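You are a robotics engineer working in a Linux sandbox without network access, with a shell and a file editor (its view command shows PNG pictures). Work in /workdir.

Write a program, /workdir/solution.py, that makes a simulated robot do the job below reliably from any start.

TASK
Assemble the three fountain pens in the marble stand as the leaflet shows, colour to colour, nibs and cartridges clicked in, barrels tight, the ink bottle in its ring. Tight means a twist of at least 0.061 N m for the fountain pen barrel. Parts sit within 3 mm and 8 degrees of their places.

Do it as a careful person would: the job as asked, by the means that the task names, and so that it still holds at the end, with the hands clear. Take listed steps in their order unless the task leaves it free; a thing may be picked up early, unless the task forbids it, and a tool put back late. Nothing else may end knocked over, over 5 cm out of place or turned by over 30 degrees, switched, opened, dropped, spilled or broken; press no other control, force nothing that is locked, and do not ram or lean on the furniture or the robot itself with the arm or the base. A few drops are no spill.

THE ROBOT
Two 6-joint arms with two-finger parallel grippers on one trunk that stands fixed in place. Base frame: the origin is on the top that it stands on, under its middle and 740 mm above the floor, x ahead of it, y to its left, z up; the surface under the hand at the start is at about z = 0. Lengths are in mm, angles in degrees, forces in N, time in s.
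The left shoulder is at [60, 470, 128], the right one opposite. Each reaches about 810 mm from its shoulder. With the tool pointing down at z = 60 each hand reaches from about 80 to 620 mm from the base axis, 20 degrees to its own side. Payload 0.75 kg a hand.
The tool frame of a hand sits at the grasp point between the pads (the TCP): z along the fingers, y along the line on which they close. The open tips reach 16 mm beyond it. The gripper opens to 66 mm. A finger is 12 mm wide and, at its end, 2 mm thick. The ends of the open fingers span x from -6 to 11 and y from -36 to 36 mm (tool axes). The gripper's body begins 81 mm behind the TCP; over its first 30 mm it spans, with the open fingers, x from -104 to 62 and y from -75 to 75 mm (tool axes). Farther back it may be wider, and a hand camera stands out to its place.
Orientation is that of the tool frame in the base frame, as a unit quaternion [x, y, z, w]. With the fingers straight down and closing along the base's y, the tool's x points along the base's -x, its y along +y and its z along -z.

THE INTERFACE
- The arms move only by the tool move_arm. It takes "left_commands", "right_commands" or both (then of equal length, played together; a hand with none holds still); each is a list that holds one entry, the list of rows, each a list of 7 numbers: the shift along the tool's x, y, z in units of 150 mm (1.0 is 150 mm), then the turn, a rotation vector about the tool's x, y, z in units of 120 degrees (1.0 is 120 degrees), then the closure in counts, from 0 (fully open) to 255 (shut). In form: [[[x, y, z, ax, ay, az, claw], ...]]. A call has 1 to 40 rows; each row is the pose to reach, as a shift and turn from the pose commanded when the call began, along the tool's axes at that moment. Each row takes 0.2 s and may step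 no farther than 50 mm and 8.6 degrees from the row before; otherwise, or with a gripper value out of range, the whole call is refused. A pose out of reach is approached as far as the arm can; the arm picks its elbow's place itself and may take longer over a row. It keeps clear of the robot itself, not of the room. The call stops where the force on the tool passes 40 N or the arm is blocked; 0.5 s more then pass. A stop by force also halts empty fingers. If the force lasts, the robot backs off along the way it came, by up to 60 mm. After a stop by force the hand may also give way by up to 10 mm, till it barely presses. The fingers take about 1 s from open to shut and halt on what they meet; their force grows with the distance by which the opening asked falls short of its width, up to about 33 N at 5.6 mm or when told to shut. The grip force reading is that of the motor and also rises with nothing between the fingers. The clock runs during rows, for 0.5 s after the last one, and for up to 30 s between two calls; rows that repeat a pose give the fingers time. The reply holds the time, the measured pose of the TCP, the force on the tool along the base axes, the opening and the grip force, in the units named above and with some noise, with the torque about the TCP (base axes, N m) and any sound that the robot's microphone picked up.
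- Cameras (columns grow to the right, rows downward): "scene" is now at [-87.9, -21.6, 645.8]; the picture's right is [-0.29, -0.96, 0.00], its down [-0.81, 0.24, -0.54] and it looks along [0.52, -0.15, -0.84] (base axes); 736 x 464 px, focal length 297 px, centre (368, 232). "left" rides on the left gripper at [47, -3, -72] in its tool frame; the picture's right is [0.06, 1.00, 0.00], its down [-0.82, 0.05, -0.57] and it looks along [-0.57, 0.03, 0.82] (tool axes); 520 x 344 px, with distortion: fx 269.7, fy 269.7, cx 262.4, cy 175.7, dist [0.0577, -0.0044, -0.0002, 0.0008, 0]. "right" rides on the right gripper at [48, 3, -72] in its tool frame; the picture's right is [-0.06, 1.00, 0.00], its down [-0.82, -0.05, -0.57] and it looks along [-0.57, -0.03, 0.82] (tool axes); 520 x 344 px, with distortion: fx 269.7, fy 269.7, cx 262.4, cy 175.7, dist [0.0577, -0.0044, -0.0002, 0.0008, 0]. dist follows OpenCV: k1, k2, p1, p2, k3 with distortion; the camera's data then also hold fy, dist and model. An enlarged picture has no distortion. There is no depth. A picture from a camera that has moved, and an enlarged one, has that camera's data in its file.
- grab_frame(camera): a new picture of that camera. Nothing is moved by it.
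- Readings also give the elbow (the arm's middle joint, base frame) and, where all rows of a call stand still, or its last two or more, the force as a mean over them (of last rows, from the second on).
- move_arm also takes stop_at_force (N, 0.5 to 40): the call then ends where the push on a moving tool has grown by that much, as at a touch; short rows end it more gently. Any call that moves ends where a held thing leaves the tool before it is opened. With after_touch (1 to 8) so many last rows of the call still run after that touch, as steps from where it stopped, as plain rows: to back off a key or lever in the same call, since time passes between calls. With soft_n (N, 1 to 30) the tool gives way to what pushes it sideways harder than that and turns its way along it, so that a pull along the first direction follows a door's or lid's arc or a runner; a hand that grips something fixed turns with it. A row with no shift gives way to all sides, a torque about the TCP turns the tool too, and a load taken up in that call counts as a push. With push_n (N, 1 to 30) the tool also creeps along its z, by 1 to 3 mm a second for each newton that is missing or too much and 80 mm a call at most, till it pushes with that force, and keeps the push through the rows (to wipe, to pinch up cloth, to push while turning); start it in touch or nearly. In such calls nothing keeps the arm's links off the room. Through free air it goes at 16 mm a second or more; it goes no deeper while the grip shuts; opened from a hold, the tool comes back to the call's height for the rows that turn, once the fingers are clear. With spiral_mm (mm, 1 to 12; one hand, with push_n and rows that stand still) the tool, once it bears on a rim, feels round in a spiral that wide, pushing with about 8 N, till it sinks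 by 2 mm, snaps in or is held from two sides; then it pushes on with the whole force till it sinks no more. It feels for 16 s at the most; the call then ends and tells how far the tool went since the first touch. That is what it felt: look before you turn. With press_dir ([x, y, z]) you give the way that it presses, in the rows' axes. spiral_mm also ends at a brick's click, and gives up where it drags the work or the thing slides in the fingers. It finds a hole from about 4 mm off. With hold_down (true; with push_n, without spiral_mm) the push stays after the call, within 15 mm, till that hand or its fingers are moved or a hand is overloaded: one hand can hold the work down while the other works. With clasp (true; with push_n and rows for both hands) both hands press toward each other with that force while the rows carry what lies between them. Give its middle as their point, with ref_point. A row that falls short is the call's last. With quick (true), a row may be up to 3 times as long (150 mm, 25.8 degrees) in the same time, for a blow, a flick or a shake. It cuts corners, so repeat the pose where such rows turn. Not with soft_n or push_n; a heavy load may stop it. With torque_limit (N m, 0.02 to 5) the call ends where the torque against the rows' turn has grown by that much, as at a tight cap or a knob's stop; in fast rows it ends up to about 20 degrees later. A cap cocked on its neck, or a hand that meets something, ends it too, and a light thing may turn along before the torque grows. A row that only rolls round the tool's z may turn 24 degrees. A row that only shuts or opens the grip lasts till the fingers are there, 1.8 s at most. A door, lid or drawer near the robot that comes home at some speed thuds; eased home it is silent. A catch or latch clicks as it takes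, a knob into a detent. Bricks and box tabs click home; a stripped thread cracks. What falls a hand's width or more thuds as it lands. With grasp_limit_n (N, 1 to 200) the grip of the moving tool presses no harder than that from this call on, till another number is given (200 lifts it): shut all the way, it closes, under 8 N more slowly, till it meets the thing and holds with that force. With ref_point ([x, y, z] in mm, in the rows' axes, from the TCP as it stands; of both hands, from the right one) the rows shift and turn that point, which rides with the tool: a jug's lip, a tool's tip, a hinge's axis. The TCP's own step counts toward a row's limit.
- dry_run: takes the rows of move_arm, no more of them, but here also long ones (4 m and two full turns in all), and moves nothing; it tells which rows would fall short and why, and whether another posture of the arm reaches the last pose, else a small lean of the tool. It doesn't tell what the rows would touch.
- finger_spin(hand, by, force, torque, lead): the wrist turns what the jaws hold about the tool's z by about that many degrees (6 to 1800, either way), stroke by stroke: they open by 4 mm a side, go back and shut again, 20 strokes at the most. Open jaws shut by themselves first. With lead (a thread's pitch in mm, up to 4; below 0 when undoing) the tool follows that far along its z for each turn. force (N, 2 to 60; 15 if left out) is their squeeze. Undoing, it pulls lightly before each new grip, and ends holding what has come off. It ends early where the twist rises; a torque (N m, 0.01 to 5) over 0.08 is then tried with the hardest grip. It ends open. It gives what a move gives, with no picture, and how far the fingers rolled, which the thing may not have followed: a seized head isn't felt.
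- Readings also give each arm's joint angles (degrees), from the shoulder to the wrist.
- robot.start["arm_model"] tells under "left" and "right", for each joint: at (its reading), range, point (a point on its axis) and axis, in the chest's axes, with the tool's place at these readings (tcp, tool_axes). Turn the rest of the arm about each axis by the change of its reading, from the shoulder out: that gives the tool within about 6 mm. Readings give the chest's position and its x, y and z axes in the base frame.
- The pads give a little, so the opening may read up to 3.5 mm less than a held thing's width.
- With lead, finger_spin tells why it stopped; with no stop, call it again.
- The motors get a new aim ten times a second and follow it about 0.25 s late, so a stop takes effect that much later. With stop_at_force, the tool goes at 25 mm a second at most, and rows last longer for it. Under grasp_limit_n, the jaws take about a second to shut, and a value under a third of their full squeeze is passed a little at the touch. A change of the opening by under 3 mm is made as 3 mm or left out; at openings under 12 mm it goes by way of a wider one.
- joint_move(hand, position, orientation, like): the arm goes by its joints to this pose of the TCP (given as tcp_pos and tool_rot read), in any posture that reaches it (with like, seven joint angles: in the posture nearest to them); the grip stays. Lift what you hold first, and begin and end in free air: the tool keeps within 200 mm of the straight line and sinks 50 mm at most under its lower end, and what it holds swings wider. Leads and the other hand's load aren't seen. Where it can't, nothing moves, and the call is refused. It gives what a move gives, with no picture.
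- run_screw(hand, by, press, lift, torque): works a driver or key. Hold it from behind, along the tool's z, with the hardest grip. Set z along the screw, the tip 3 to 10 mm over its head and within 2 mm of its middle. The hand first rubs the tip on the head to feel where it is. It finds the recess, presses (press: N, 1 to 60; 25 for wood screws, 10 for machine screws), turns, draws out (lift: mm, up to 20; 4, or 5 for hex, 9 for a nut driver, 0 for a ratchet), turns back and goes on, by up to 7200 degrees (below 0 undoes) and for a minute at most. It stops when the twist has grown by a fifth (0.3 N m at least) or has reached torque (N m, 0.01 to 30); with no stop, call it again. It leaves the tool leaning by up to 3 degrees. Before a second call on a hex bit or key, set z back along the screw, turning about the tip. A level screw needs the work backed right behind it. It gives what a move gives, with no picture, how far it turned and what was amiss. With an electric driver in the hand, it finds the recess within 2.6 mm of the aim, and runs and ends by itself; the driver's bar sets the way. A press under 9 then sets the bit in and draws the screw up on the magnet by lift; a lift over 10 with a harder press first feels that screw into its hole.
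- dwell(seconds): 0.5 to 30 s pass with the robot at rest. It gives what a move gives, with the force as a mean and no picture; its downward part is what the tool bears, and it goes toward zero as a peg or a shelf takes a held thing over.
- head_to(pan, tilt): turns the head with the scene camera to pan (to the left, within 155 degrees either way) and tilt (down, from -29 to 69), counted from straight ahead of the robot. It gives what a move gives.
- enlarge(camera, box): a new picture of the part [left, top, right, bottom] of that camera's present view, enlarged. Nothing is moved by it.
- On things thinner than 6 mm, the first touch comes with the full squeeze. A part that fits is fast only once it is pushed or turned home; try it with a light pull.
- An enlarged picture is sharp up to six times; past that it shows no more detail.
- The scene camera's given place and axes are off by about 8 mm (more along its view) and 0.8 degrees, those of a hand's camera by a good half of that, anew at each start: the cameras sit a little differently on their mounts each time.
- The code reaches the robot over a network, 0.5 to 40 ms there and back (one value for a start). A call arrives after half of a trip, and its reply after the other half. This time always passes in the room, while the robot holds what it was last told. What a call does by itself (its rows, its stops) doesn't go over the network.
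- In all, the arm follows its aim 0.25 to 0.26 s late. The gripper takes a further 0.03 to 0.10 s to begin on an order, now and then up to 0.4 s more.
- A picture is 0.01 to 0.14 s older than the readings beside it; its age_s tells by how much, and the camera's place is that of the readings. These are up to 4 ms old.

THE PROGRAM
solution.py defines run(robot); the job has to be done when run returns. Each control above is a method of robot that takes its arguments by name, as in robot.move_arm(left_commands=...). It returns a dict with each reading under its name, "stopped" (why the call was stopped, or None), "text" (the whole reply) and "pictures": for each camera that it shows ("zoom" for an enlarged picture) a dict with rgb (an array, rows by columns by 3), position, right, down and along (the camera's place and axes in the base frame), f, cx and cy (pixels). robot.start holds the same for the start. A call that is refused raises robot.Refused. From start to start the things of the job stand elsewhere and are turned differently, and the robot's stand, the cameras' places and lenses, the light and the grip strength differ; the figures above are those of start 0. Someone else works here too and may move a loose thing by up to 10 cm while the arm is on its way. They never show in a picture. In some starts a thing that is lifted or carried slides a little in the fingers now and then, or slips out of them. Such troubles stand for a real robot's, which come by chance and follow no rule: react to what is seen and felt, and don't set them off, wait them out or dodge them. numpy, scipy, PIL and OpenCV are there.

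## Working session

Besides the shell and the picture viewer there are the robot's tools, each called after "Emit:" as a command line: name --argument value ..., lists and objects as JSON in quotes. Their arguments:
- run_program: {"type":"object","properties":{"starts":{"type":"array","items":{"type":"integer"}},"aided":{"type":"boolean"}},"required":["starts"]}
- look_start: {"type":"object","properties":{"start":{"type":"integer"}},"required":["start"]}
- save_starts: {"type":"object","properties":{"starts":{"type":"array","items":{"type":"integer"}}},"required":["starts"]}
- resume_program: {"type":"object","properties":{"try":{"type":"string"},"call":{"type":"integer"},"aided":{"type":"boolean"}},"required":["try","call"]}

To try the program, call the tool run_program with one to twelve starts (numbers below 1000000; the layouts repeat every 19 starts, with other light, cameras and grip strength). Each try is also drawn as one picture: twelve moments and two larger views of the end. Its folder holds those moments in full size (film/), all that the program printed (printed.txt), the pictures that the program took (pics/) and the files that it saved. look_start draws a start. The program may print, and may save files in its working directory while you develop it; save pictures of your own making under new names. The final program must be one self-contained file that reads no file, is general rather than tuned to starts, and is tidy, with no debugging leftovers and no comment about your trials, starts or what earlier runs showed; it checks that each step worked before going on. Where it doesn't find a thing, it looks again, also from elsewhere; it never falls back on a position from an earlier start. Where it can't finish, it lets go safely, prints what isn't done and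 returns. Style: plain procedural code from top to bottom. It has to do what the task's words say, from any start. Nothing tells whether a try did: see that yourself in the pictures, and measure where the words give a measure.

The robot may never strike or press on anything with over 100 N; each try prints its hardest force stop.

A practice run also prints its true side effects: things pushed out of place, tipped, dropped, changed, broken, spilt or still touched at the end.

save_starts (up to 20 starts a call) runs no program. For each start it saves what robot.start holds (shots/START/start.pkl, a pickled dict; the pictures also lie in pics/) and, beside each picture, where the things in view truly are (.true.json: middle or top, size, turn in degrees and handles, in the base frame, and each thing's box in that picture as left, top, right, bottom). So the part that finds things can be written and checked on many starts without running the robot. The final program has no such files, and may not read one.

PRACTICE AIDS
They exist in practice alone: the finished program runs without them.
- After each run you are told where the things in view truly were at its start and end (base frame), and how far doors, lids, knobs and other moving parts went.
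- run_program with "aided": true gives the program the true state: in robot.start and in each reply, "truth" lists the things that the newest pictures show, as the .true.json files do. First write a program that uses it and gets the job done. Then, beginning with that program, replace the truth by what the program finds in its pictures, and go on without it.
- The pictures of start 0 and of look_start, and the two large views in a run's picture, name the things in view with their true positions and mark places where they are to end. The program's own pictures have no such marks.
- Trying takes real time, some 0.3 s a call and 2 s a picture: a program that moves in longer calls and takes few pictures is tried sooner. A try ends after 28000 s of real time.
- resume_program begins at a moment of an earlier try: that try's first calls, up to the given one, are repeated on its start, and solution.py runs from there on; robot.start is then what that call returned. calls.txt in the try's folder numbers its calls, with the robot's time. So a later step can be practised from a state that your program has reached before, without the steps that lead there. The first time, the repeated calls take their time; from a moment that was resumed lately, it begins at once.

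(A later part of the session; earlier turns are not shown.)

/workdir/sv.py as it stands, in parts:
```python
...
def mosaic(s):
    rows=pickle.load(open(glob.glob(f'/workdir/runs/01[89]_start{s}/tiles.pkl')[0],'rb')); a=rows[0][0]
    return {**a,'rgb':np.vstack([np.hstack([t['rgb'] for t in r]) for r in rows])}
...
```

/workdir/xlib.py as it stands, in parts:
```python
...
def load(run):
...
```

```bash
cd /workdir && cat src/g_find.py src/h_hands.py
```

```text
# ---------------------------------------------------------------- finding things from afar

def table_picture(cell, pan=0, tilt=66):
    """One sharp picture of the work area from the head, put together from four enlarged ones."""
    for arm in cell['arms']:
        park(cell, arm)
    command(cell, 'head_to', pan=pan, tilt=tilt)
    whole = cell['robot'].start['pictures']['scene']
    x, y = whole['cx'], whole['cy']
    height, width = np.array(whole['rgb'].shape[:2]) * min(whole['f'] / 1000, 0.48)
    rows = [[cell['robot'].enlarge(camera='scene', box=[float(v) for v in (left, top, left + width, top + height)])['pictures']['zoom']
             for left in (x - width, x)] for top in (y - height, y)]
    return prepare({**rows[0][0], 'rgb': np.vstack([np.hstack([shot['rgb'] for shot in row]) for row in rows])}, cell['cast']['scene'])


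def on_plane(picture, where, height):
    """The point at a height that a pixel shows."""
    ray = picture['pose'][:3, :3] @ np.r_[(where - picture['centre']) / picture['f'], 1]
    return picture['pose'][:3, 3] + ray * (height - picture['pose'][2, 3]) / ray[2]


def distinct(found, apart):
    """Sorts (score, pose, ...) with the best first, and leaves out what lies near a better one."""
    found = sorted(found, key=lambda entry: -entry[0])
    return [a for k, a in enumerate(found) if all(norm(a[1][:3, 3] - b[1][:3, 3]) > apart for b in found[:k])]


def flat_places(picture, height, inside, outside, yaws):
    """Where a flat pattern with bare table around it lies at a height, as (score, pose), the best first."""
    grid = np.moveaxis(np.mgrid[-100:660:4, -540:540:4, height:height + 1], 0, -1)[:, :, 0]
    covered = sample(picture['maps'][[RED, BLUE, YELLOW, WHITE]].max(0), pixels(picture, apply(inv(picture['pose']), grid)))
    covered[gaps(grid * [1, 1, 0] + [0, 0, 20], FURNITURE[1:]) < 25] = 0
    around = np.moveaxis(np.mgrid[-260:261:4, -260:261:4, 0:1], 0, -1)[:, :, 0]
    found = []
    for yaw in yaws:
        x, y, _ = np.moveaxis(apply(turn(z=-yaw), around), -1, 0)
        plus, minus = inside(x, y), outside(x, y)
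        score = cv2.filter2D(covered, -1, (plus / plus.sum() - 1.5 * minus / minus.sum()).astype(np.float32), borderType=cv2.BORDER_REPLICATE)
        place = grid[np.unravel_index(score.argmax(), score.shape)]
        found.append((score.max(), shift(*place[:2]) @ turn(z=yaw)))
    return distinct(found, 60)


def find_leaflet(picture):
    """The leaflet leans back from a straight lower edge; the hands have to keep off it."""
    def sheet(x, y):
        return (x > 0) & (x < 24) & (np.abs(y) < 210)

    def beside(x, y):
        return (x > -24) & (x < np.where(np.abs(y) > 214, 24, 0)) & (np.abs(y) < 255)

    score, pose = flat_places(picture, 0, sheet, beside, range(-45, 46, 2))[0]
    return pose if score > 0.4 else None


def find_stand(cell, picture):
    """Finds the stand, and takes out of the picture as much of the camera's error as the stand tells."""
    stand = cell['stand']

    def slab(x, y):
        return (np.abs(x) < 114) & (np.abs(y) < 38)

    def beside(x, y):
        return (np.abs(x) < 140) & (np.abs(y) < 64) & ((np.abs(x) > 126) | (np.abs(y) > 50))

    results = []
    for (_, pose), flip in product(flat_places(picture, 14, slab, beside, range(0, 180, 4))[:3], (0, 180)):
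        expected = inv(picture['pose']) @ pose @ turn(z=flip)
        start = slide_onto(picture, stand['shape'], expected, NOTHING, 20)[0]
        spread = np.diag(np.square([15, 15, 15, 1, 1, 4.0]))
        results.append(fit([(picture, stand['shape'], NOTHING)], expected, spread, start, ((8, False), (5, False), (3, False), (2, False), (1, True))))
    best = max(results, key=lambda result: result['match'])
    if best['match'] < 0.5:
        return False
    pose = picture['pose'] @ best['pose']
    ray = pose[:3, 3] - picture['pose'][:3, 3]
    correction = -ray * pose[2, 3] / ray[2] + cell['head error']
    place = pose[:3, 3] + correction
    if stand['pose'] is not None and norm(place - stand['pose'][:3, 3]) < 8:
        correction += stand['pose'][:3, 3] - place
    picture['pose'] = shift(*correction) @ picture['pose']
    put_thing(cell, stand, upright(shift(*correction) @ pose, 0))
    return True


def sightings(picture, part, postures, solids):
    """Where a part may be in one of these postures, each a pose over the origin and a hidden depth. Gives (score, pose, depth)."""
    likeness = cv2.blur(picture['maps'][part['colour']], (4, 4))
    tiles = cv2.dilate(likeness, np.ones((20, 20), np.uint8))[10::20, 10::20] > 0.6
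    eye, to_camera, found = picture['pose'][:3, 3], inv(picture['pose']), []

    def is_hidden(points):
        return (gaps(points[:, None] + unit(eye - points)[:, None] * np.arange(0, 400, 4)[:, None], solids).min(1) < 0).mean() > 0.5

    for seed in np.argwhere(tiles)[:, ::-1] * 20 + 10:
        if is_hidden(on_plane(picture, seed, 0)[None] + [0, 0, 1]) and is_hidden(on_plane(picture, seed, 60)[None]):
            continue
        for posture, sunk in postures:
            axis = np.array([(0, 0, z) for z in np.linspace(sunk + 2, part['length'] - 2, 3)])
            middle = apply(posture, axis[1])
            pose = shift(*on_plane(picture, seed, middle[2]) - middle) @ posture
            seen, score = slide_onto(picture, above(part['shape'], sunk), to_camera @ pose, NOTHING, 18)
            pose = shift(*on_plane(picture, pixels(picture, apply(seen, axis[1])), middle[2]) - middle) @ posture
            if score > 0.2 and not is_hidden(apply(pose, axis)):
                found.append((score, pose, sunk))
    checked = []
    for score, pose, sunk in distinct(found, 10)[:5]:
        view, spread = (picture, above(part['shape'], sunk), NOTHING), np.diag(np.square([3, 3, 3, 2, 2, 20.0]))
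        result = fit([view], to_camera @ pose, spread, to_camera @ pose, ((2, False), (1, False), (1, True)))
        checked.append((score + result['match'], pose, sunk))
    return distinct(checked, 10)


def find_together(cell, picture, parts, spans):
    """The poses of upright parts that stand these distances apart, as they do in a holder."""
    solids = obstacles(cell, *parts, *[part['on'] for part in parts])
    best = 0, None
    for choice in product(*[sightings(picture, part, [(shift(z=part['home'][0]), part['home'][1])], solids) for part in parts]):
        poses = [entry[1] for entry in choice]
        misfits = np.abs(np.subtract(spans_of(poses), spans))
        best = max(best, (sum(entry[0] - 0.7 for entry in choice) - misfits.sum() / 20, poses), key=lambda entry: entry[0])
    return best[1]


def spans_of(poses):
    return sorted(norm(a[:2, 3] - b[:2, 3]) for a, b in combinations(poses, 2))


def add_holder(cell, picture, row, height):
    """A holder has two rows of three holes; its parts stand in one, and the other is darker than the table."""
    places = np.array([part['pose'][:3, 3] for part in row]) * [1, 1, 0]
    along = np.linalg.svd(places - places.mean(0))[2][0]
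    poses = [shift(*places.mean(0)) @ turn(z=heading_of(along) + side) @ shift(x=29) for side in (-90, 90)]
    holes = [pixels(picture, apply(inv(picture['pose']) @ pose, [(30, y, 32) for y in (-45, 0, 45)])) for pose in poses]
    darkest = cv2.erode(picture['rgb'].min(2), np.ones((9, 9), np.uint8))
    holder = new_thing('holder', length=height, pose=poses[sample(darkest, np.array(holes)).max(1).argmin()])
    cell['things'].append(holder)
    return holder


def survey(cell, picture):
    """Looks for everything whose place is not known yet."""
    if not find_stand(cell, picture):
        return
    if cell['leaflet']['pose'] is None:
        cell['leaflet']['pose'] = find_leaflet(picture)
    for kind, height in (('barrel', 32), ('cartridge', 32), ('nib', 54)):
        row = [part for part in cell['parts'] if part['kind'] == kind]
        if all(part['pose'] is None for part in row):
            holders = [thing for thing in cell['things'] if thing['kind'] == 'holder' and thing['length'] == height]
            poses = find_together(cell, picture, [{**part, 'on': holders[0] if holders else None} for part in row], (45, 45, 90))
            for part, pose in zip(row, poses or []):
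                part['pose'] = pose
            if poses:
                holder = holders[0] if holders else add_holder(cell, picture, row, height)
                for part in row:
                    part['on'] = holder
    for part in cell['parts']:
        if part['kind'] in ('cap', 'bottle') and part['pose'] is None:
            part['pose'] = (find_together(cell, picture, [part], ()) or [None])[0]


# ---------------------------------------------------------------- choosing a hand and a grasp

TILTS = (0, -15, -30, -42, -54, 15, 30)


def grasp_pose(part, around, tilt):
    """Where the tool takes a part: turned around its axis and tilted from it, the fingertips off the table."""
    pose = part['pose'] @ turn(z=around) @ shift(z=part['hold']) @ turn(y=180 + tilt) @ shift(-3, 0, -10)
    return shift(z=max(0, 1 - apply(pose, [(-1.2, 0, 16), (8.7, 0, 16)])[:, 2].min())) @ pose


def ways_around(part, tilt):
    """The sides from which the fingers can take a part: any or a cap's flats if it stands, from above if it lies."""
    if lean_of(part['pose']) > 30:
        return [heading_of(part['pose'][2, :2]) + (180 if tilt < 0 else 0)]
    return range(30, 360, 60) if part['kind'] == 'cap' else range(0, 360, 15)


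def seat_of(cell, part):
    """The pose in which a part is to end, but for its turn."""
    if part['kind'] in ('cap', 'bottle'):
        return upright(cell['stand']['pose'], 0) @ shift(*SOCKETS.get(part['colour'], RING), part['seat'][0])
    return cell['pens'][part['colour']]['pose'] @ shift(z=part['seat'][0] - PARTS['cap']['seat'][0])


def pick_burden(arm, part, grasp, solids):
    if reserve(arm, shift(z=part['sunk'] + 12) @ grasp) < 2:
        return np.inf
    return burden(arm, [grasp, grasp @ shift(z=-50)], hand_balls(part['width'] + 18), solids)


def best_turn(arm, part, grip, seat, solids):
    """The turn about the seat's axis at which a part is easiest to put in, and how awkward that is."""
    balls, options = hand_balls(part['width'] + 12), []
    for yaw in range(0, 360, 60 if part['kind'] == 'cap' else 15):
        tool = seat @ turn(z=yaw) @ inv(grip)
        options.append((burden(arm, [tool, shift(z=part['entry'] + 15) @ tool, tool @ shift(z=-30)], balls, solids), yaw))
    return min(options)


def choose_grasp(cell, part, seats):
    """The hand, side and tilt with which a part is easiest to take and to put at one of the seats, and that seat."""
    solids, best = obstacles(cell, part), (np.inf, None)
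    for tilt, arm in product(TILTS, cell['arms']):
        cost = abs(tilt) / 15 + (tilt > 0) + 0.5 * (arm is not cell['arm'])
        if cost < best[0]:
            picking, around = min((pick_burden(arm, part, grasp_pose(part, around, tilt), solids), around) for around in ways_around(part, tilt))
            grip = inv(grasp_pose(part, around, tilt)) @ part['pose']
            for seat in seats if cost + picking < best[0] else []:
                total = cost + picking + best_turn(arm, part, grip, seat, solids)[0]
                best = min(best, (total, (arm, around, tilt, seat)), key=lambda entry: entry[0])
    return best
```

```bash
cd /workdir && cat src/dbg.py src/x1.py lib.py
```

```text
# ---- development aids
import pickle, time, os
np.set_printoptions(precision=2, suppress=True, linewidth=220)
DBG = {'n': 0, 'log': [], 'fits': [], 'truth': None}
_fit = fit
def fit(views, expected, spread, start, stages=STAGES):
    r = _fit(views, expected, spread, start, stages)
    DBG['fits'].append(r); picture, shape, blockers = views[-1]
    if DBG.get('draw', True):
        im = np.clip(picture['rgb'], 0, 255).astype(np.uint8).copy()
        m = in_picture(picture, outline(shape, r['pose'], blockers), r['pose'], False)
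        if len(m['point']):
            m = find_edges(picture, m, 2, True); miss = misfit(picture, m, r['pose'])[0]
            for p, ok in zip(m['pixel'], (np.abs(miss) < 1) & (m['clear'] > .3)):
                cv2.circle(im, (int(p[0] * 8), int(p[1] * 8)), 5, (0, 255, 0) if ok else (255, 0, 255), -1, cv2.LINE_AA, 3)
        cv2.putText(im, '%d c%d m%.2f L%d' % (len(DBG['fits']), DBG['n'], r['match'], r['length']), (4, 16), 0, .5, (255, 255, 255), 2)
        cv2.putText(im, '%d c%d m%.2f L%d' % (len(DBG['fits']), DBG['n'], r['match'], r['length']), (4, 16), 0, .5, (0, 0, 0), 1)
        cv2.imwrite('fit_%03d.jpg' % len(DBG['fits']), im[:, :, ::-1])
    return r
class Spy:
    def __init__(s, robot): s.r = robot; s.start = robot.start; s.Refused = robot.Refused; DBG['truth'] = robot.start.get('truth')
    def __getattr__(s, name):
        def call(**k):
            r = getattr(s.r, name)(**k); DBG['n'] += 1
            if 'truth' in r: DBG['truth'] = r['truth']
            DBG['log'].append(dict(name=name, args=k, r={a: b for a, b in r.items() if a != 'pictures'}, pics={c: {a: b for a, b in p.items() if a != 'rgb'} for c, p in r.get('pictures', {}).items()}))
            if r.get('stopped'): print('   [%d] stop: %s' % (DBG['n'], r['stopped']))
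            return r
        return call
def true_of(name, near):
    T = DBG['truth']; T = T['things'] if isinstance(T, dict) else T
    c = [t for t in T if name in t['name']]
    if not c: return None
    t = min(c, key=lambda t: norm(np.array(t['centre']) - near)); return t['centre'], t['yaw'], t['tilt']
def save(cell, tag):
    pickle.dump({k: v for k, v in cell.items() if k not in ('robot', 'now')}, open('cell_%s.pkl' % tag, 'wb')); pickle.dump(DBG['log'], open('log.pkl', 'wb')); print('saved', tag, 'call', DBG['n'])
def extra(r):
    return [l for l in r['text'].split('\n') if not l.startswith(('left_', 'right_', 'chest', 'head', 'clock'))]
_measure = measure
def measure(cell, arm, shape, expected, spread, blockers):
    n = len(DBG.setdefault('pics', [])); r = _measure(cell, arm, shape, expected, spread, blockers); t = [t for t in cell['things'] if t['shape'] is shape]
    if t and DBG.get('dump', True):
        t = t[0]; c = apply(t['pose'], [0, 0, 30])
        pickle.dump(dict(kind=t['kind'], colour=t['colour'], held=t is arm['load'], shots=DBG['pics'][n:], expected=expected, spread=spread, blockers=blockers, result=r['pose'], match=r['match'], camera=tool_pose(cell, arm) @ arm['mount'], mount=arm['mount'], truth=DBG['truth']), open('m_%03d.pkl' % len(DBG['fits']), 'wb'))
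    return r
_prepare = prepare
def prepare(shot):
    DBG.setdefault('pics', []).append(shot); return _prepare(shot)
def run(robot):
    robot = Spy(robot); cell = {'robot': robot, 'now': robot.start, 'things': [], 'fixtures': {'far': [box(np.eye(4), (430, -900, 0), (900, 900, 270))], 'all': [box(np.eye(4), (0, -900, 0), (900, 900, 100))]}}
    cell['arms'] = [new_arm(n, robot.start) for n in ('left', 'right')]
    rows = table_picture(cell)
    pickle.dump(rows, open('tiles.pkl', 'wb'))
    print([[(s['rgb'].shape, round(s['f'], 1), round(s['cx'], 1), round(s['cy'], 1)) for s in r] for r in rows][0][0])
    for arm in cell['arms']:
        r = find_mount(cell, arm); print('%.2f' % r['match'], to_twist(inv(arm['stated_mount']) @ arm['mount']))
import glob
for f in sorted(glob.glob('/workdir/src/[a-k]_*.py')): exec(compile(open(f).read(), f, 'exec'))
import pickle
np.set_printoptions(precision=2, suppress=True, linewidth=220)
```

View /workdir/start0/pics/000_scene.png

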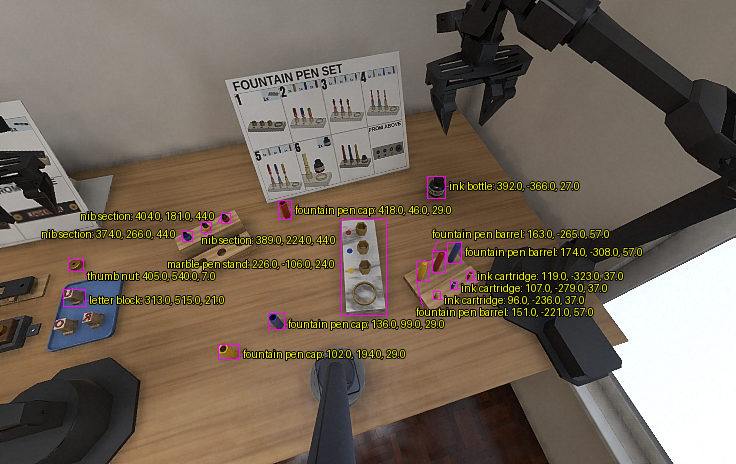

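```bash
cd /workdir && cat s1.py p1.py sv.py mont.py; cat src/x0.py; ls shots/0 shots/0/pics; python3 -c "
import json
d=json.load(open('shots/0/pics/000_scene.true.json'))
print(json.dumps(d)[:3000])"
```

```text
from sv import *
import sys,time
NAME=dict(cap='pen cap',nib='nib section',cartridge='ink cartridge',barrel='barrel',bottle='ink bottle')
def new_cell(s):
    st=start(s); parts=[new_thing(k,c) for k in('cap','nib','cartridge','barrel') for c in COLOURS]+[new_thing('bottle',BLACK)]
    stand=new_thing('stand',shape=stand_shape()); lf=new_thing('leaflet')
    return {'now':st,'arms':[new_arm(n,st) for n in('left','right')],'parts':parts,'stand':stand,'leaflet':lf,'things':[stand,lf]+parts,'head error':np.zeros(3)}
if __name__=='__main__':
  for s in map(int,sys.argv[1:]):
    t0=time.time(); p=picture(s); T=truth(s); cell=new_cell(s); survey(cell,p); st=cell['stand']
    ts=[t for t in T if 'stand' in t['name']][0]; d=st['pose'][:2,3]-ts['centre'][:2]; E=[]
    for part in cell['parts']:
        tt=np.array([t['centre'][:2] for t in T if NAME[part['kind']] in t['name']]+[[1e3,1e3]])
        E.append(-1 if part['pose'] is None else int(norm(tt-(part['pose'][:2,3]-d),axis=1).min()))
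    print(s,E,[(round(heading_of(h['pose'][:3,0]))) for h in cell['things'] if h['kind']=='holder'],round(time.time()-t0),flush=True)
    pickle.dump({k:v for k,v in cell.items() if k!='now'},open(f'tmp/cell{s}.pkl','wb'))
from sv import *
import sys,time
for s in map(int,sys.argv[1:]):
    cell=pickle.load(open(f'tmp/cell{s}.pkl','rb')); cell['pens']={}; cell['arm']=None; out=''; t0=time.time()
    for part in cell['parts']:
        if part['pose'] is None: out+=' none'; continue
        seat=seat_of(cell,part); c,plan=choose_grasp(cell,part,[seat])
        out+=' '+('X' if plan is None else '%s%d/%.0f'%(plan[0]['name'][0],plan[2],c))
        if plan: cell['arm']=plan[0]
        part['pose']=seat
        if part['kind']=='cap': cell['pens'][part['colour']]=part
    print(s,out,round(time.time()-t0),flush=True)
from lib import *
import glob, json
def mosaic(s):
    rows=pickle.load(open(glob.glob(f'/workdir/runs/01[89]_start{s}/tiles.pkl')[0],'rb')); a=rows[0][0]
    return {**a,'rgb':np.vstack([np.hstack([t['rgb'] for t in r]) for r in rows])}
def truth(s):
    T={}
    for f in glob.glob(f'/workdir/shots/{s}/pics/*.true.json'):
        for t in json.load(open(f))['things']: T[(t['name'],tuple(t['centre']))]=t
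    return list(T.values())
def start(s): return pickle.load(open(f'/workdir/shots/{s}/start.pkl','rb'))
def picture(s): return prepare(mosaic(s),colour_cast(start(s)['pictures']['scene']))
import sys
from PIL import Image, ImageDraw
def mont(files, out, cols=2, scale=1.0, label=True):
    ims=[Image.open(f).convert('RGB') for f in files]
    ims=[i.resize((int(i.width*scale),int(i.height*scale)),Image.LANCZOS) for i in ims]
    w=max(i.width for i in ims);h=max(i.height for i in ims)
    rows=(len(ims)+cols-1)//cols
    M=Image.new('RGB',(w*cols,h*rows))
    for k,i in enumerate(ims):
        if label:
            d=ImageDraw.Draw(i); t='/'.join(files[k].split('/')[-3::2]); d.rectangle([0,0,6*len(t)+4,12],fill=(0,0,0)); d.text((2,0),t,fill=(255,255,0))
        M.paste(i,((k%cols)*w,(k//cols)*h))
    M.save(out)
if __name__=='__main__':
    mont(sys.argv[4:],sys.argv[1],int(sys.argv[2]),float(sys.argv[3]))
def down(p, yaw, tilt=0): return shift(*p) @ turn(z=yaw) @ turn(y=180 + tilt)
HEIGHT = dict(cap=58, nib=64, cartridge=38, barrel=77, bottle=53)
def setup(robot, saved=None):
    robot = Spy(robot); cell = {'robot': robot, 'now': robot.start, 'things': []}
    if saved:
        cell.update(pickle.load(open('/workdir/runs/' + saved, 'rb')))
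        for t in cell['things']:
            if t['kind'] != 'stand': t['shape'] = part_shape(t['kind'], t['colour'])
    else: cell['arms'] = [new_arm(n, robot.start) for n in ('left', 'right')]
    return cell
def add(cell, kind, c, p, yaw=0):
    t = {'kind': kind, 'colour': c, 'pose': shift(*p) @ turn(z=yaw), 'shape': stand_shape() if kind == 'stand' else part_shape(kind, c)}; cell['things'].append(t); return t
def get(cell, kind, c=None): return [t for t in cell['things'] if t['kind'] == kind and c in (None, t['colour'])][0]
def rep(tag, t, pose=None):
    pose = t['pose'] if pose is None else pose; c = apply(pose, [0, 0, HEIGHT.get(t['kind'], 48) / 2]); r = DBG['fits'][-1] if DBG['fits'] else {'match': 0}
    print(tag, '#%d m%.2f' % (len(DBG['fits']), r['match']), c, 'yaw %.1f lean' % np.degrees(np.arctan2(pose[1, 0], pose[0, 0])), np.degrees(pose[:2, 2]), 'true', true_of(t['kind'] if t['kind'] != 'cap' else 'pen cap', c))
def go(cell, arm, b, z=200):
    s = tool_pose(cell, arm); a = s.copy(); a[2, 3] = max(z, a[2, 3]); c = b.copy(); c[2, 3] = max(z, c[2, 3])
    qa, qc = joints(arm, a), joints(arm, c); n = int(max(np.abs(qc - qa).max() / 3.5, norm(a[:3, 3] - c[:3, 3]) / 20)) + 1
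    follow(cell, arm, straight(s, a, 20) + [a] + [links(arm, qa + (qc - qa) * k / n)[2] for k in range(1, n + 1)] + [c] + straight(c, b, 12))
def state(cell, arm):
    r = cell['now']; h = arm['name']; return 'z %.1f cmd %s F %s T %s w %.1f g %.1f %s' % (tool_pose(cell, arm)[2, 3], arm['aim'][:3, 3] - read_pose(r, arm)[:3, 3], np.array(r[h + '_force']), np.array(r[h + '_torque']), r[h + '_width'], r[h + '_grasp_force'], [e for e in extra(r) if 'joints allow' not in e])
def descend(cell, arm, pose, step=4):
    z = tool_pose(cell, arm)[2, 3] - pose[2, 3]
    while z > 0: z = max(0, z - step); move(cell, arm, shift(z=z) @ pose)
def up(cell, arm, z): move(cell, arm, shift(z=z) @ tool_pose(cell, arm), 6)
def pick(cell, arm, t, psi, zg, tilt=0, wide=36, limit=200, px=-3):
    def G(): return t['pose'] @ turn(z=psi) @ shift(z=zg) @ turn(y=180 + tilt) @ shift(px, 0, -10)
    set_jaws(cell, arm, 60); go(cell, arm, shift(z=55) @ G()); ok = look(cell, arm, t, [8, 8, 1, 1.5, 1.5, 8]); rep('seen', t)
    set_jaws(cell, arm, wide); move(cell, arm, shift(z=30) @ G()); look(cell, arm, t, [3, 3, 1, 1.5, 1.5, 4]); rep('seen', t)
    descend(cell, arm, G(), 10); move(cell, arm, G()); print('lack', lack(cell, arm, G())); look(cell, arm, t, [3, 3, 1, 1.5, 1.5, 4]); rep('seen', t)
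    t['grip'] = inv(tool_pose(cell, arm)) @ t['pose']; print('before', to_twist(turn(y=180 + tilt) @ t['grip'] @ turn(z=psi)))
    set_jaws(cell, arm, 0, grasp_limit_n=limit); print('shut', state(cell, arm)); arm['load'] = t
    g = to_twist(turn(y=180 + tilt) @ t['grip'] @ turn(z=psi)); g[[1, 3, 5]] = 0; t['grip'] = turn(y=-180 - tilt) @ from_twist(g) @ turn(z=-psi)
    up(cell, arm, 70); look_at_load(cell, arm, [2, .5, 2, 1, 3, 2]); print('after', to_twist(turn(y=180 + tilt) @ t['grip'] @ turn(z=psi)), state(cell, arm)); rep('held', t, tool_pose(cell, arm) @ t['grip'])
def calibrate(cell, arm, views):
    st = get(cell, 'stand')
    for yaw, tilt in views:
        R = down((0, 0, 0), yaw, tilt); p = st['pose'][:3, 3] + [0, 0, 24] - apply(R, [-30, 0, 110])
        go(cell, arm, shift(*p) @ R); look(cell, arm, st, [8, 8, .3, .1, .1, 3]); rep('stand', st); print('   ', arm['error'], np.sqrt(np.diag(arm['spread']))[:6])

def show(cell, arm, other, t, tag):
    side = arm['side']; c = np.array([270, 0, 230.]); yaw = 90 * side
    R = down((0, 0, 0), yaw, -45); go(cell, other, shift(*(c - apply(R @ other['mount'], [0, -25, 150]))) @ R, 260)
    for k, (y, lean) in enumerate(((-yaw, -10), (-yaw, -45), (-yaw, -75))):
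        R = down((0, 0, 0), y, lean); mid = apply(t['grip'], [0, 0, HEIGHT[t['kind']] / 2]); go(cell, arm, shift(*(c - apply(R, mid))) @ R, 240)
        T = inv(tool_pose(cell, other) @ other['mount']) @ tool_pose(cell, arm) @ t['grip']
        p = hand_picture(cell, other, apply(T, [[0, 0, 0], [0, 0, HEIGHT[t['kind']]]]), 10); pickle.dump((p, T), open('show_%s_%d.pkl' % (tag, k), 'wb')); cv2.imwrite('show_%s_%d.png' % (tag, k), p['rgb'][:, :, ::-1].astype(np.uint8))
    go(cell, arm, down(c + [0, 60 * side, 30], -yaw), 260); go(cell, other, down((300, 470 * other['side'], 280), 0), 260)
def insert(cell, arm, t, target, ht, psi, start, steps, step=2, fmax=25):
    def goal(z): return target['pose'] @ shift(z=ht + z) @ turn(z=psi) @ inv(t['grip'])
    go(cell, arm, goal(start + 8) @ shift(x=-22), 230); look(cell, arm, target, [5, 5, .5, 1, 1, 3]); rep('target', target)
    look_at_load(cell, arm, [1, .3, 1, .5, 1.5, 1]); rep('held', t, tool_pose(cell, arm) @ t['grip'])
    move(cell, arm, goal(start + 5)); move(cell, arm, goal(start + 2)); move(cell, arm, goal(start)); cell['robot'].grab_frame(camera=arm['name']); rep('held', t, tool_pose(cell, arm) @ t['grip'])
    tip = t['grip'][:3, 3]
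    for k in range(steps):
        z = -lack(cell, arm, goal(0), tip)[2]; move(cell, arm, goal(z - step - max(0, start - step * k - z - 2) * 0 - (min(12, max(0, z - (start - step * k))))))
        print(lack(cell, arm, goal(0), tip), state(cell, arm))
        if cell['now']['stopped'] or cell['now'][arm['name'] + '_force'][2] > fmax or extra(cell['now']) and 'heard' in str(extra(cell['now'])): break
    cell['robot'].grab_frame(camera=arm['name']); t['pose'] = tool_pose(cell, arm) @ t['grip']; rep('in', t)
def release(cell, arm, w=36):
    relax(cell, arm); print('unloaded', state(cell, arm)); set_jaws(cell, arm, w); arm['load'] = None; up(cell, arm, 45)
shots/0:
pics
start.pkl

shots/0/pics:
000_left.json
000_left.png
000_left.true.json
000_right.json
000_right.png
000_right.true.json
000_scene.json
000_scene.png
000_scene.true.json
{"time_s": 0.0, "things": [{"name": "marble pen stand", "centre": [226.0, -106.0, 24.0], "size": [236.0, 84.0, 48.0], "yaw": 169.0, "tilt": 0, "foot_top_z": [0.0, 48.0], "box": [341, 219, 386, 315]}, {"name": "fountain pen cap", "centre": [418.0, 46.0, 29.0], "size": [16.0, 19.0, 58.0], "yaw": -61.0, "tilt": 0, "foot_top_z": [0.0, 58.0], "box": [278, 200, 291, 219]}, {"name": "fountain pen cap", "centre": [136.0, 99.0, 29.0], "size": [16.0, 19.0, 58.0], "yaw": -67.0, "tilt": 0, "foot_top_z": [0.0, 58.0], "box": [268, 313, 284, 329]}, {"name": "fountain pen cap", "centre": [102.0, 194.0, 29.0], "size": [16.0, 19.0, 58.0], "yaw": -6.0, "tilt": 0, "foot_top_z": [0.0, 58.0], "box": [218, 344, 239, 359]}, {"name": "ink bottle", "centre": [392.0, -366.0, 27.0], "size": [44.0, 44.0, 53.0], "yaw": -49.0, "tilt": 0, "foot_top_z": [0.0, 53.0], "box": [427, 176, 445, 198]}, {"name": "nib section", "centre": [404.0, 181.0, 44.0], "size": [16.0, 16.0, 64.0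], "yaw": 109.0, "tilt": 0, "foot_top_z": [12.0, 76.0], "box": [221, 213, 230, 223]}, {"name": "ink cartridge", "centre": [119.0, -323.0, 37.0], "size": [7.0, 7.0, 38.0], "yaw": 105.0, "tilt": 0, "foot_top_z": [18.0, 56.0], "box": [466, 271, 473, 280]}, {"name": "fountain pen barrel", "centre": [163.0, -265.0, 57.0], "size": [16.0, 16.0, 77.0], "yaw": 105.0, "tilt": 0, "foot_top_z": [18.0, 95.0], "box": [432, 251, 445, 272]}, {"name": "nib section", "centre": [374.0, 266.0, 44.0], "size": [16.0, 16.0, 64.0], "yaw": 109.0, "tilt": 0, "foot_top_z": [12.0, 76.0], "box": [182, 231, 192, 241]}, {"name": "ink cartridge", "centre": [107.0, -279.0, 37.0], "size": [7.0, 7.0, 38.0], "yaw": 105.0, "tilt": 0, "foot_top_z": [18.0, 56.0], "box": [450, 281, 457, 289]}, {"name": "fountain pen barrel", "centre": [174.0, -308.0, 57.0], "size": [16.0, 16.0, 77.0], "yaw": 105.0, "tilt": 0, "foot_top_z": [18.0, 95.0], "box": [447, 242, 461, 263]}, {"name": "nib section", "centre": [389.0, 224.0, 44.0], "size": [16.0, 16.0, 64.0], "yaw": 109.0, "tilt": 0, "foot_top_z": [12.0, 76.0], "box": [201, 222, 211, 232]}, {"name": "ink cartridge", "centre": [96.0, -236.0, 37.0], "size": [7.0, 7.0, 38.0], "yaw": 105.0, "tilt": 0, "foot_top_z": [18.0, 56.0], "box": [433, 291, 440, 299]}, {"name": "fountain pen barrel", "centre": [151.0, -221.0, 57.0], "size": [16.0, 16.0, 77.0], "yaw": 105.0, "tilt": 0, "foot_top_z": [18.0, 95.0], "box": [416, 261, 428, 281]}, {"name": "letter block", "centre": [313.0, 515.0, 21.0], "size": [16.0, 28.0, 33.0], "yaw": -90.0, "tilt": 0, "foot_top_z": [4.0, 37.0], "box": [63, 289, 85, 306]}, {"name": "thumb nut", "centre": [405.0, 540.0, 7.0], "size": [26.0, 26.0, 13.0], "yaw": 90.0, "tilt": 0, "foot_top_z": [0.0, 13.0], "box": [68, 259, 83, 271]}]}
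```

```bash
cd /workdir && ls pics runs; python3 - <<'E'
from sv import *
m=mosaic(0)['rgb']; print(m.shape)
cv2.imwrite('tmp/mos0.jpg',cv2.resize(m[:,:,::-1],None,fx=0.75,fy=0.75,interpolation=cv2.INTER_AREA))
E
ls runs/001*/pics | head -30
```

```text
pics:

runs:
001_start0
003_start0
004_start0
005_start0
006_start1
006_start9
007_start1
008_start14
009_start14
010_start14
011_start14
011_start3
012_start14
013_start14
014_start14
015_start14
016_start14
017_start14
018_start0
018_start1
018_start2
018_start3
018_start4
018_start5
018_start6
018_start7
018_start8
018_start9
019_start10
019_start11
019_start12
019_start13
019_start14
019_start15
019_start16
019_start17
019_start18
(928, 1472, 3)
000_left.json
000_left.png
000_right.json
000_right.png
000_scene.json
000_scene.png
001_zoom.json
001_zoom.png
002_zoom.json
002_zoom.png
003_zoom.json
003_zoom.png
004_zoom.json
004_zoom.png
005_zoom.json
005_zoom.png
006_zoom.json
006_zoom.png
007_zoom.json
007_zoom.png
008_zoom.json
008_zoom.png
009_zoom.json
009_zoom.png
010_zoom.json
010_zoom.png
011_zoom.json
011_zoom.png
```

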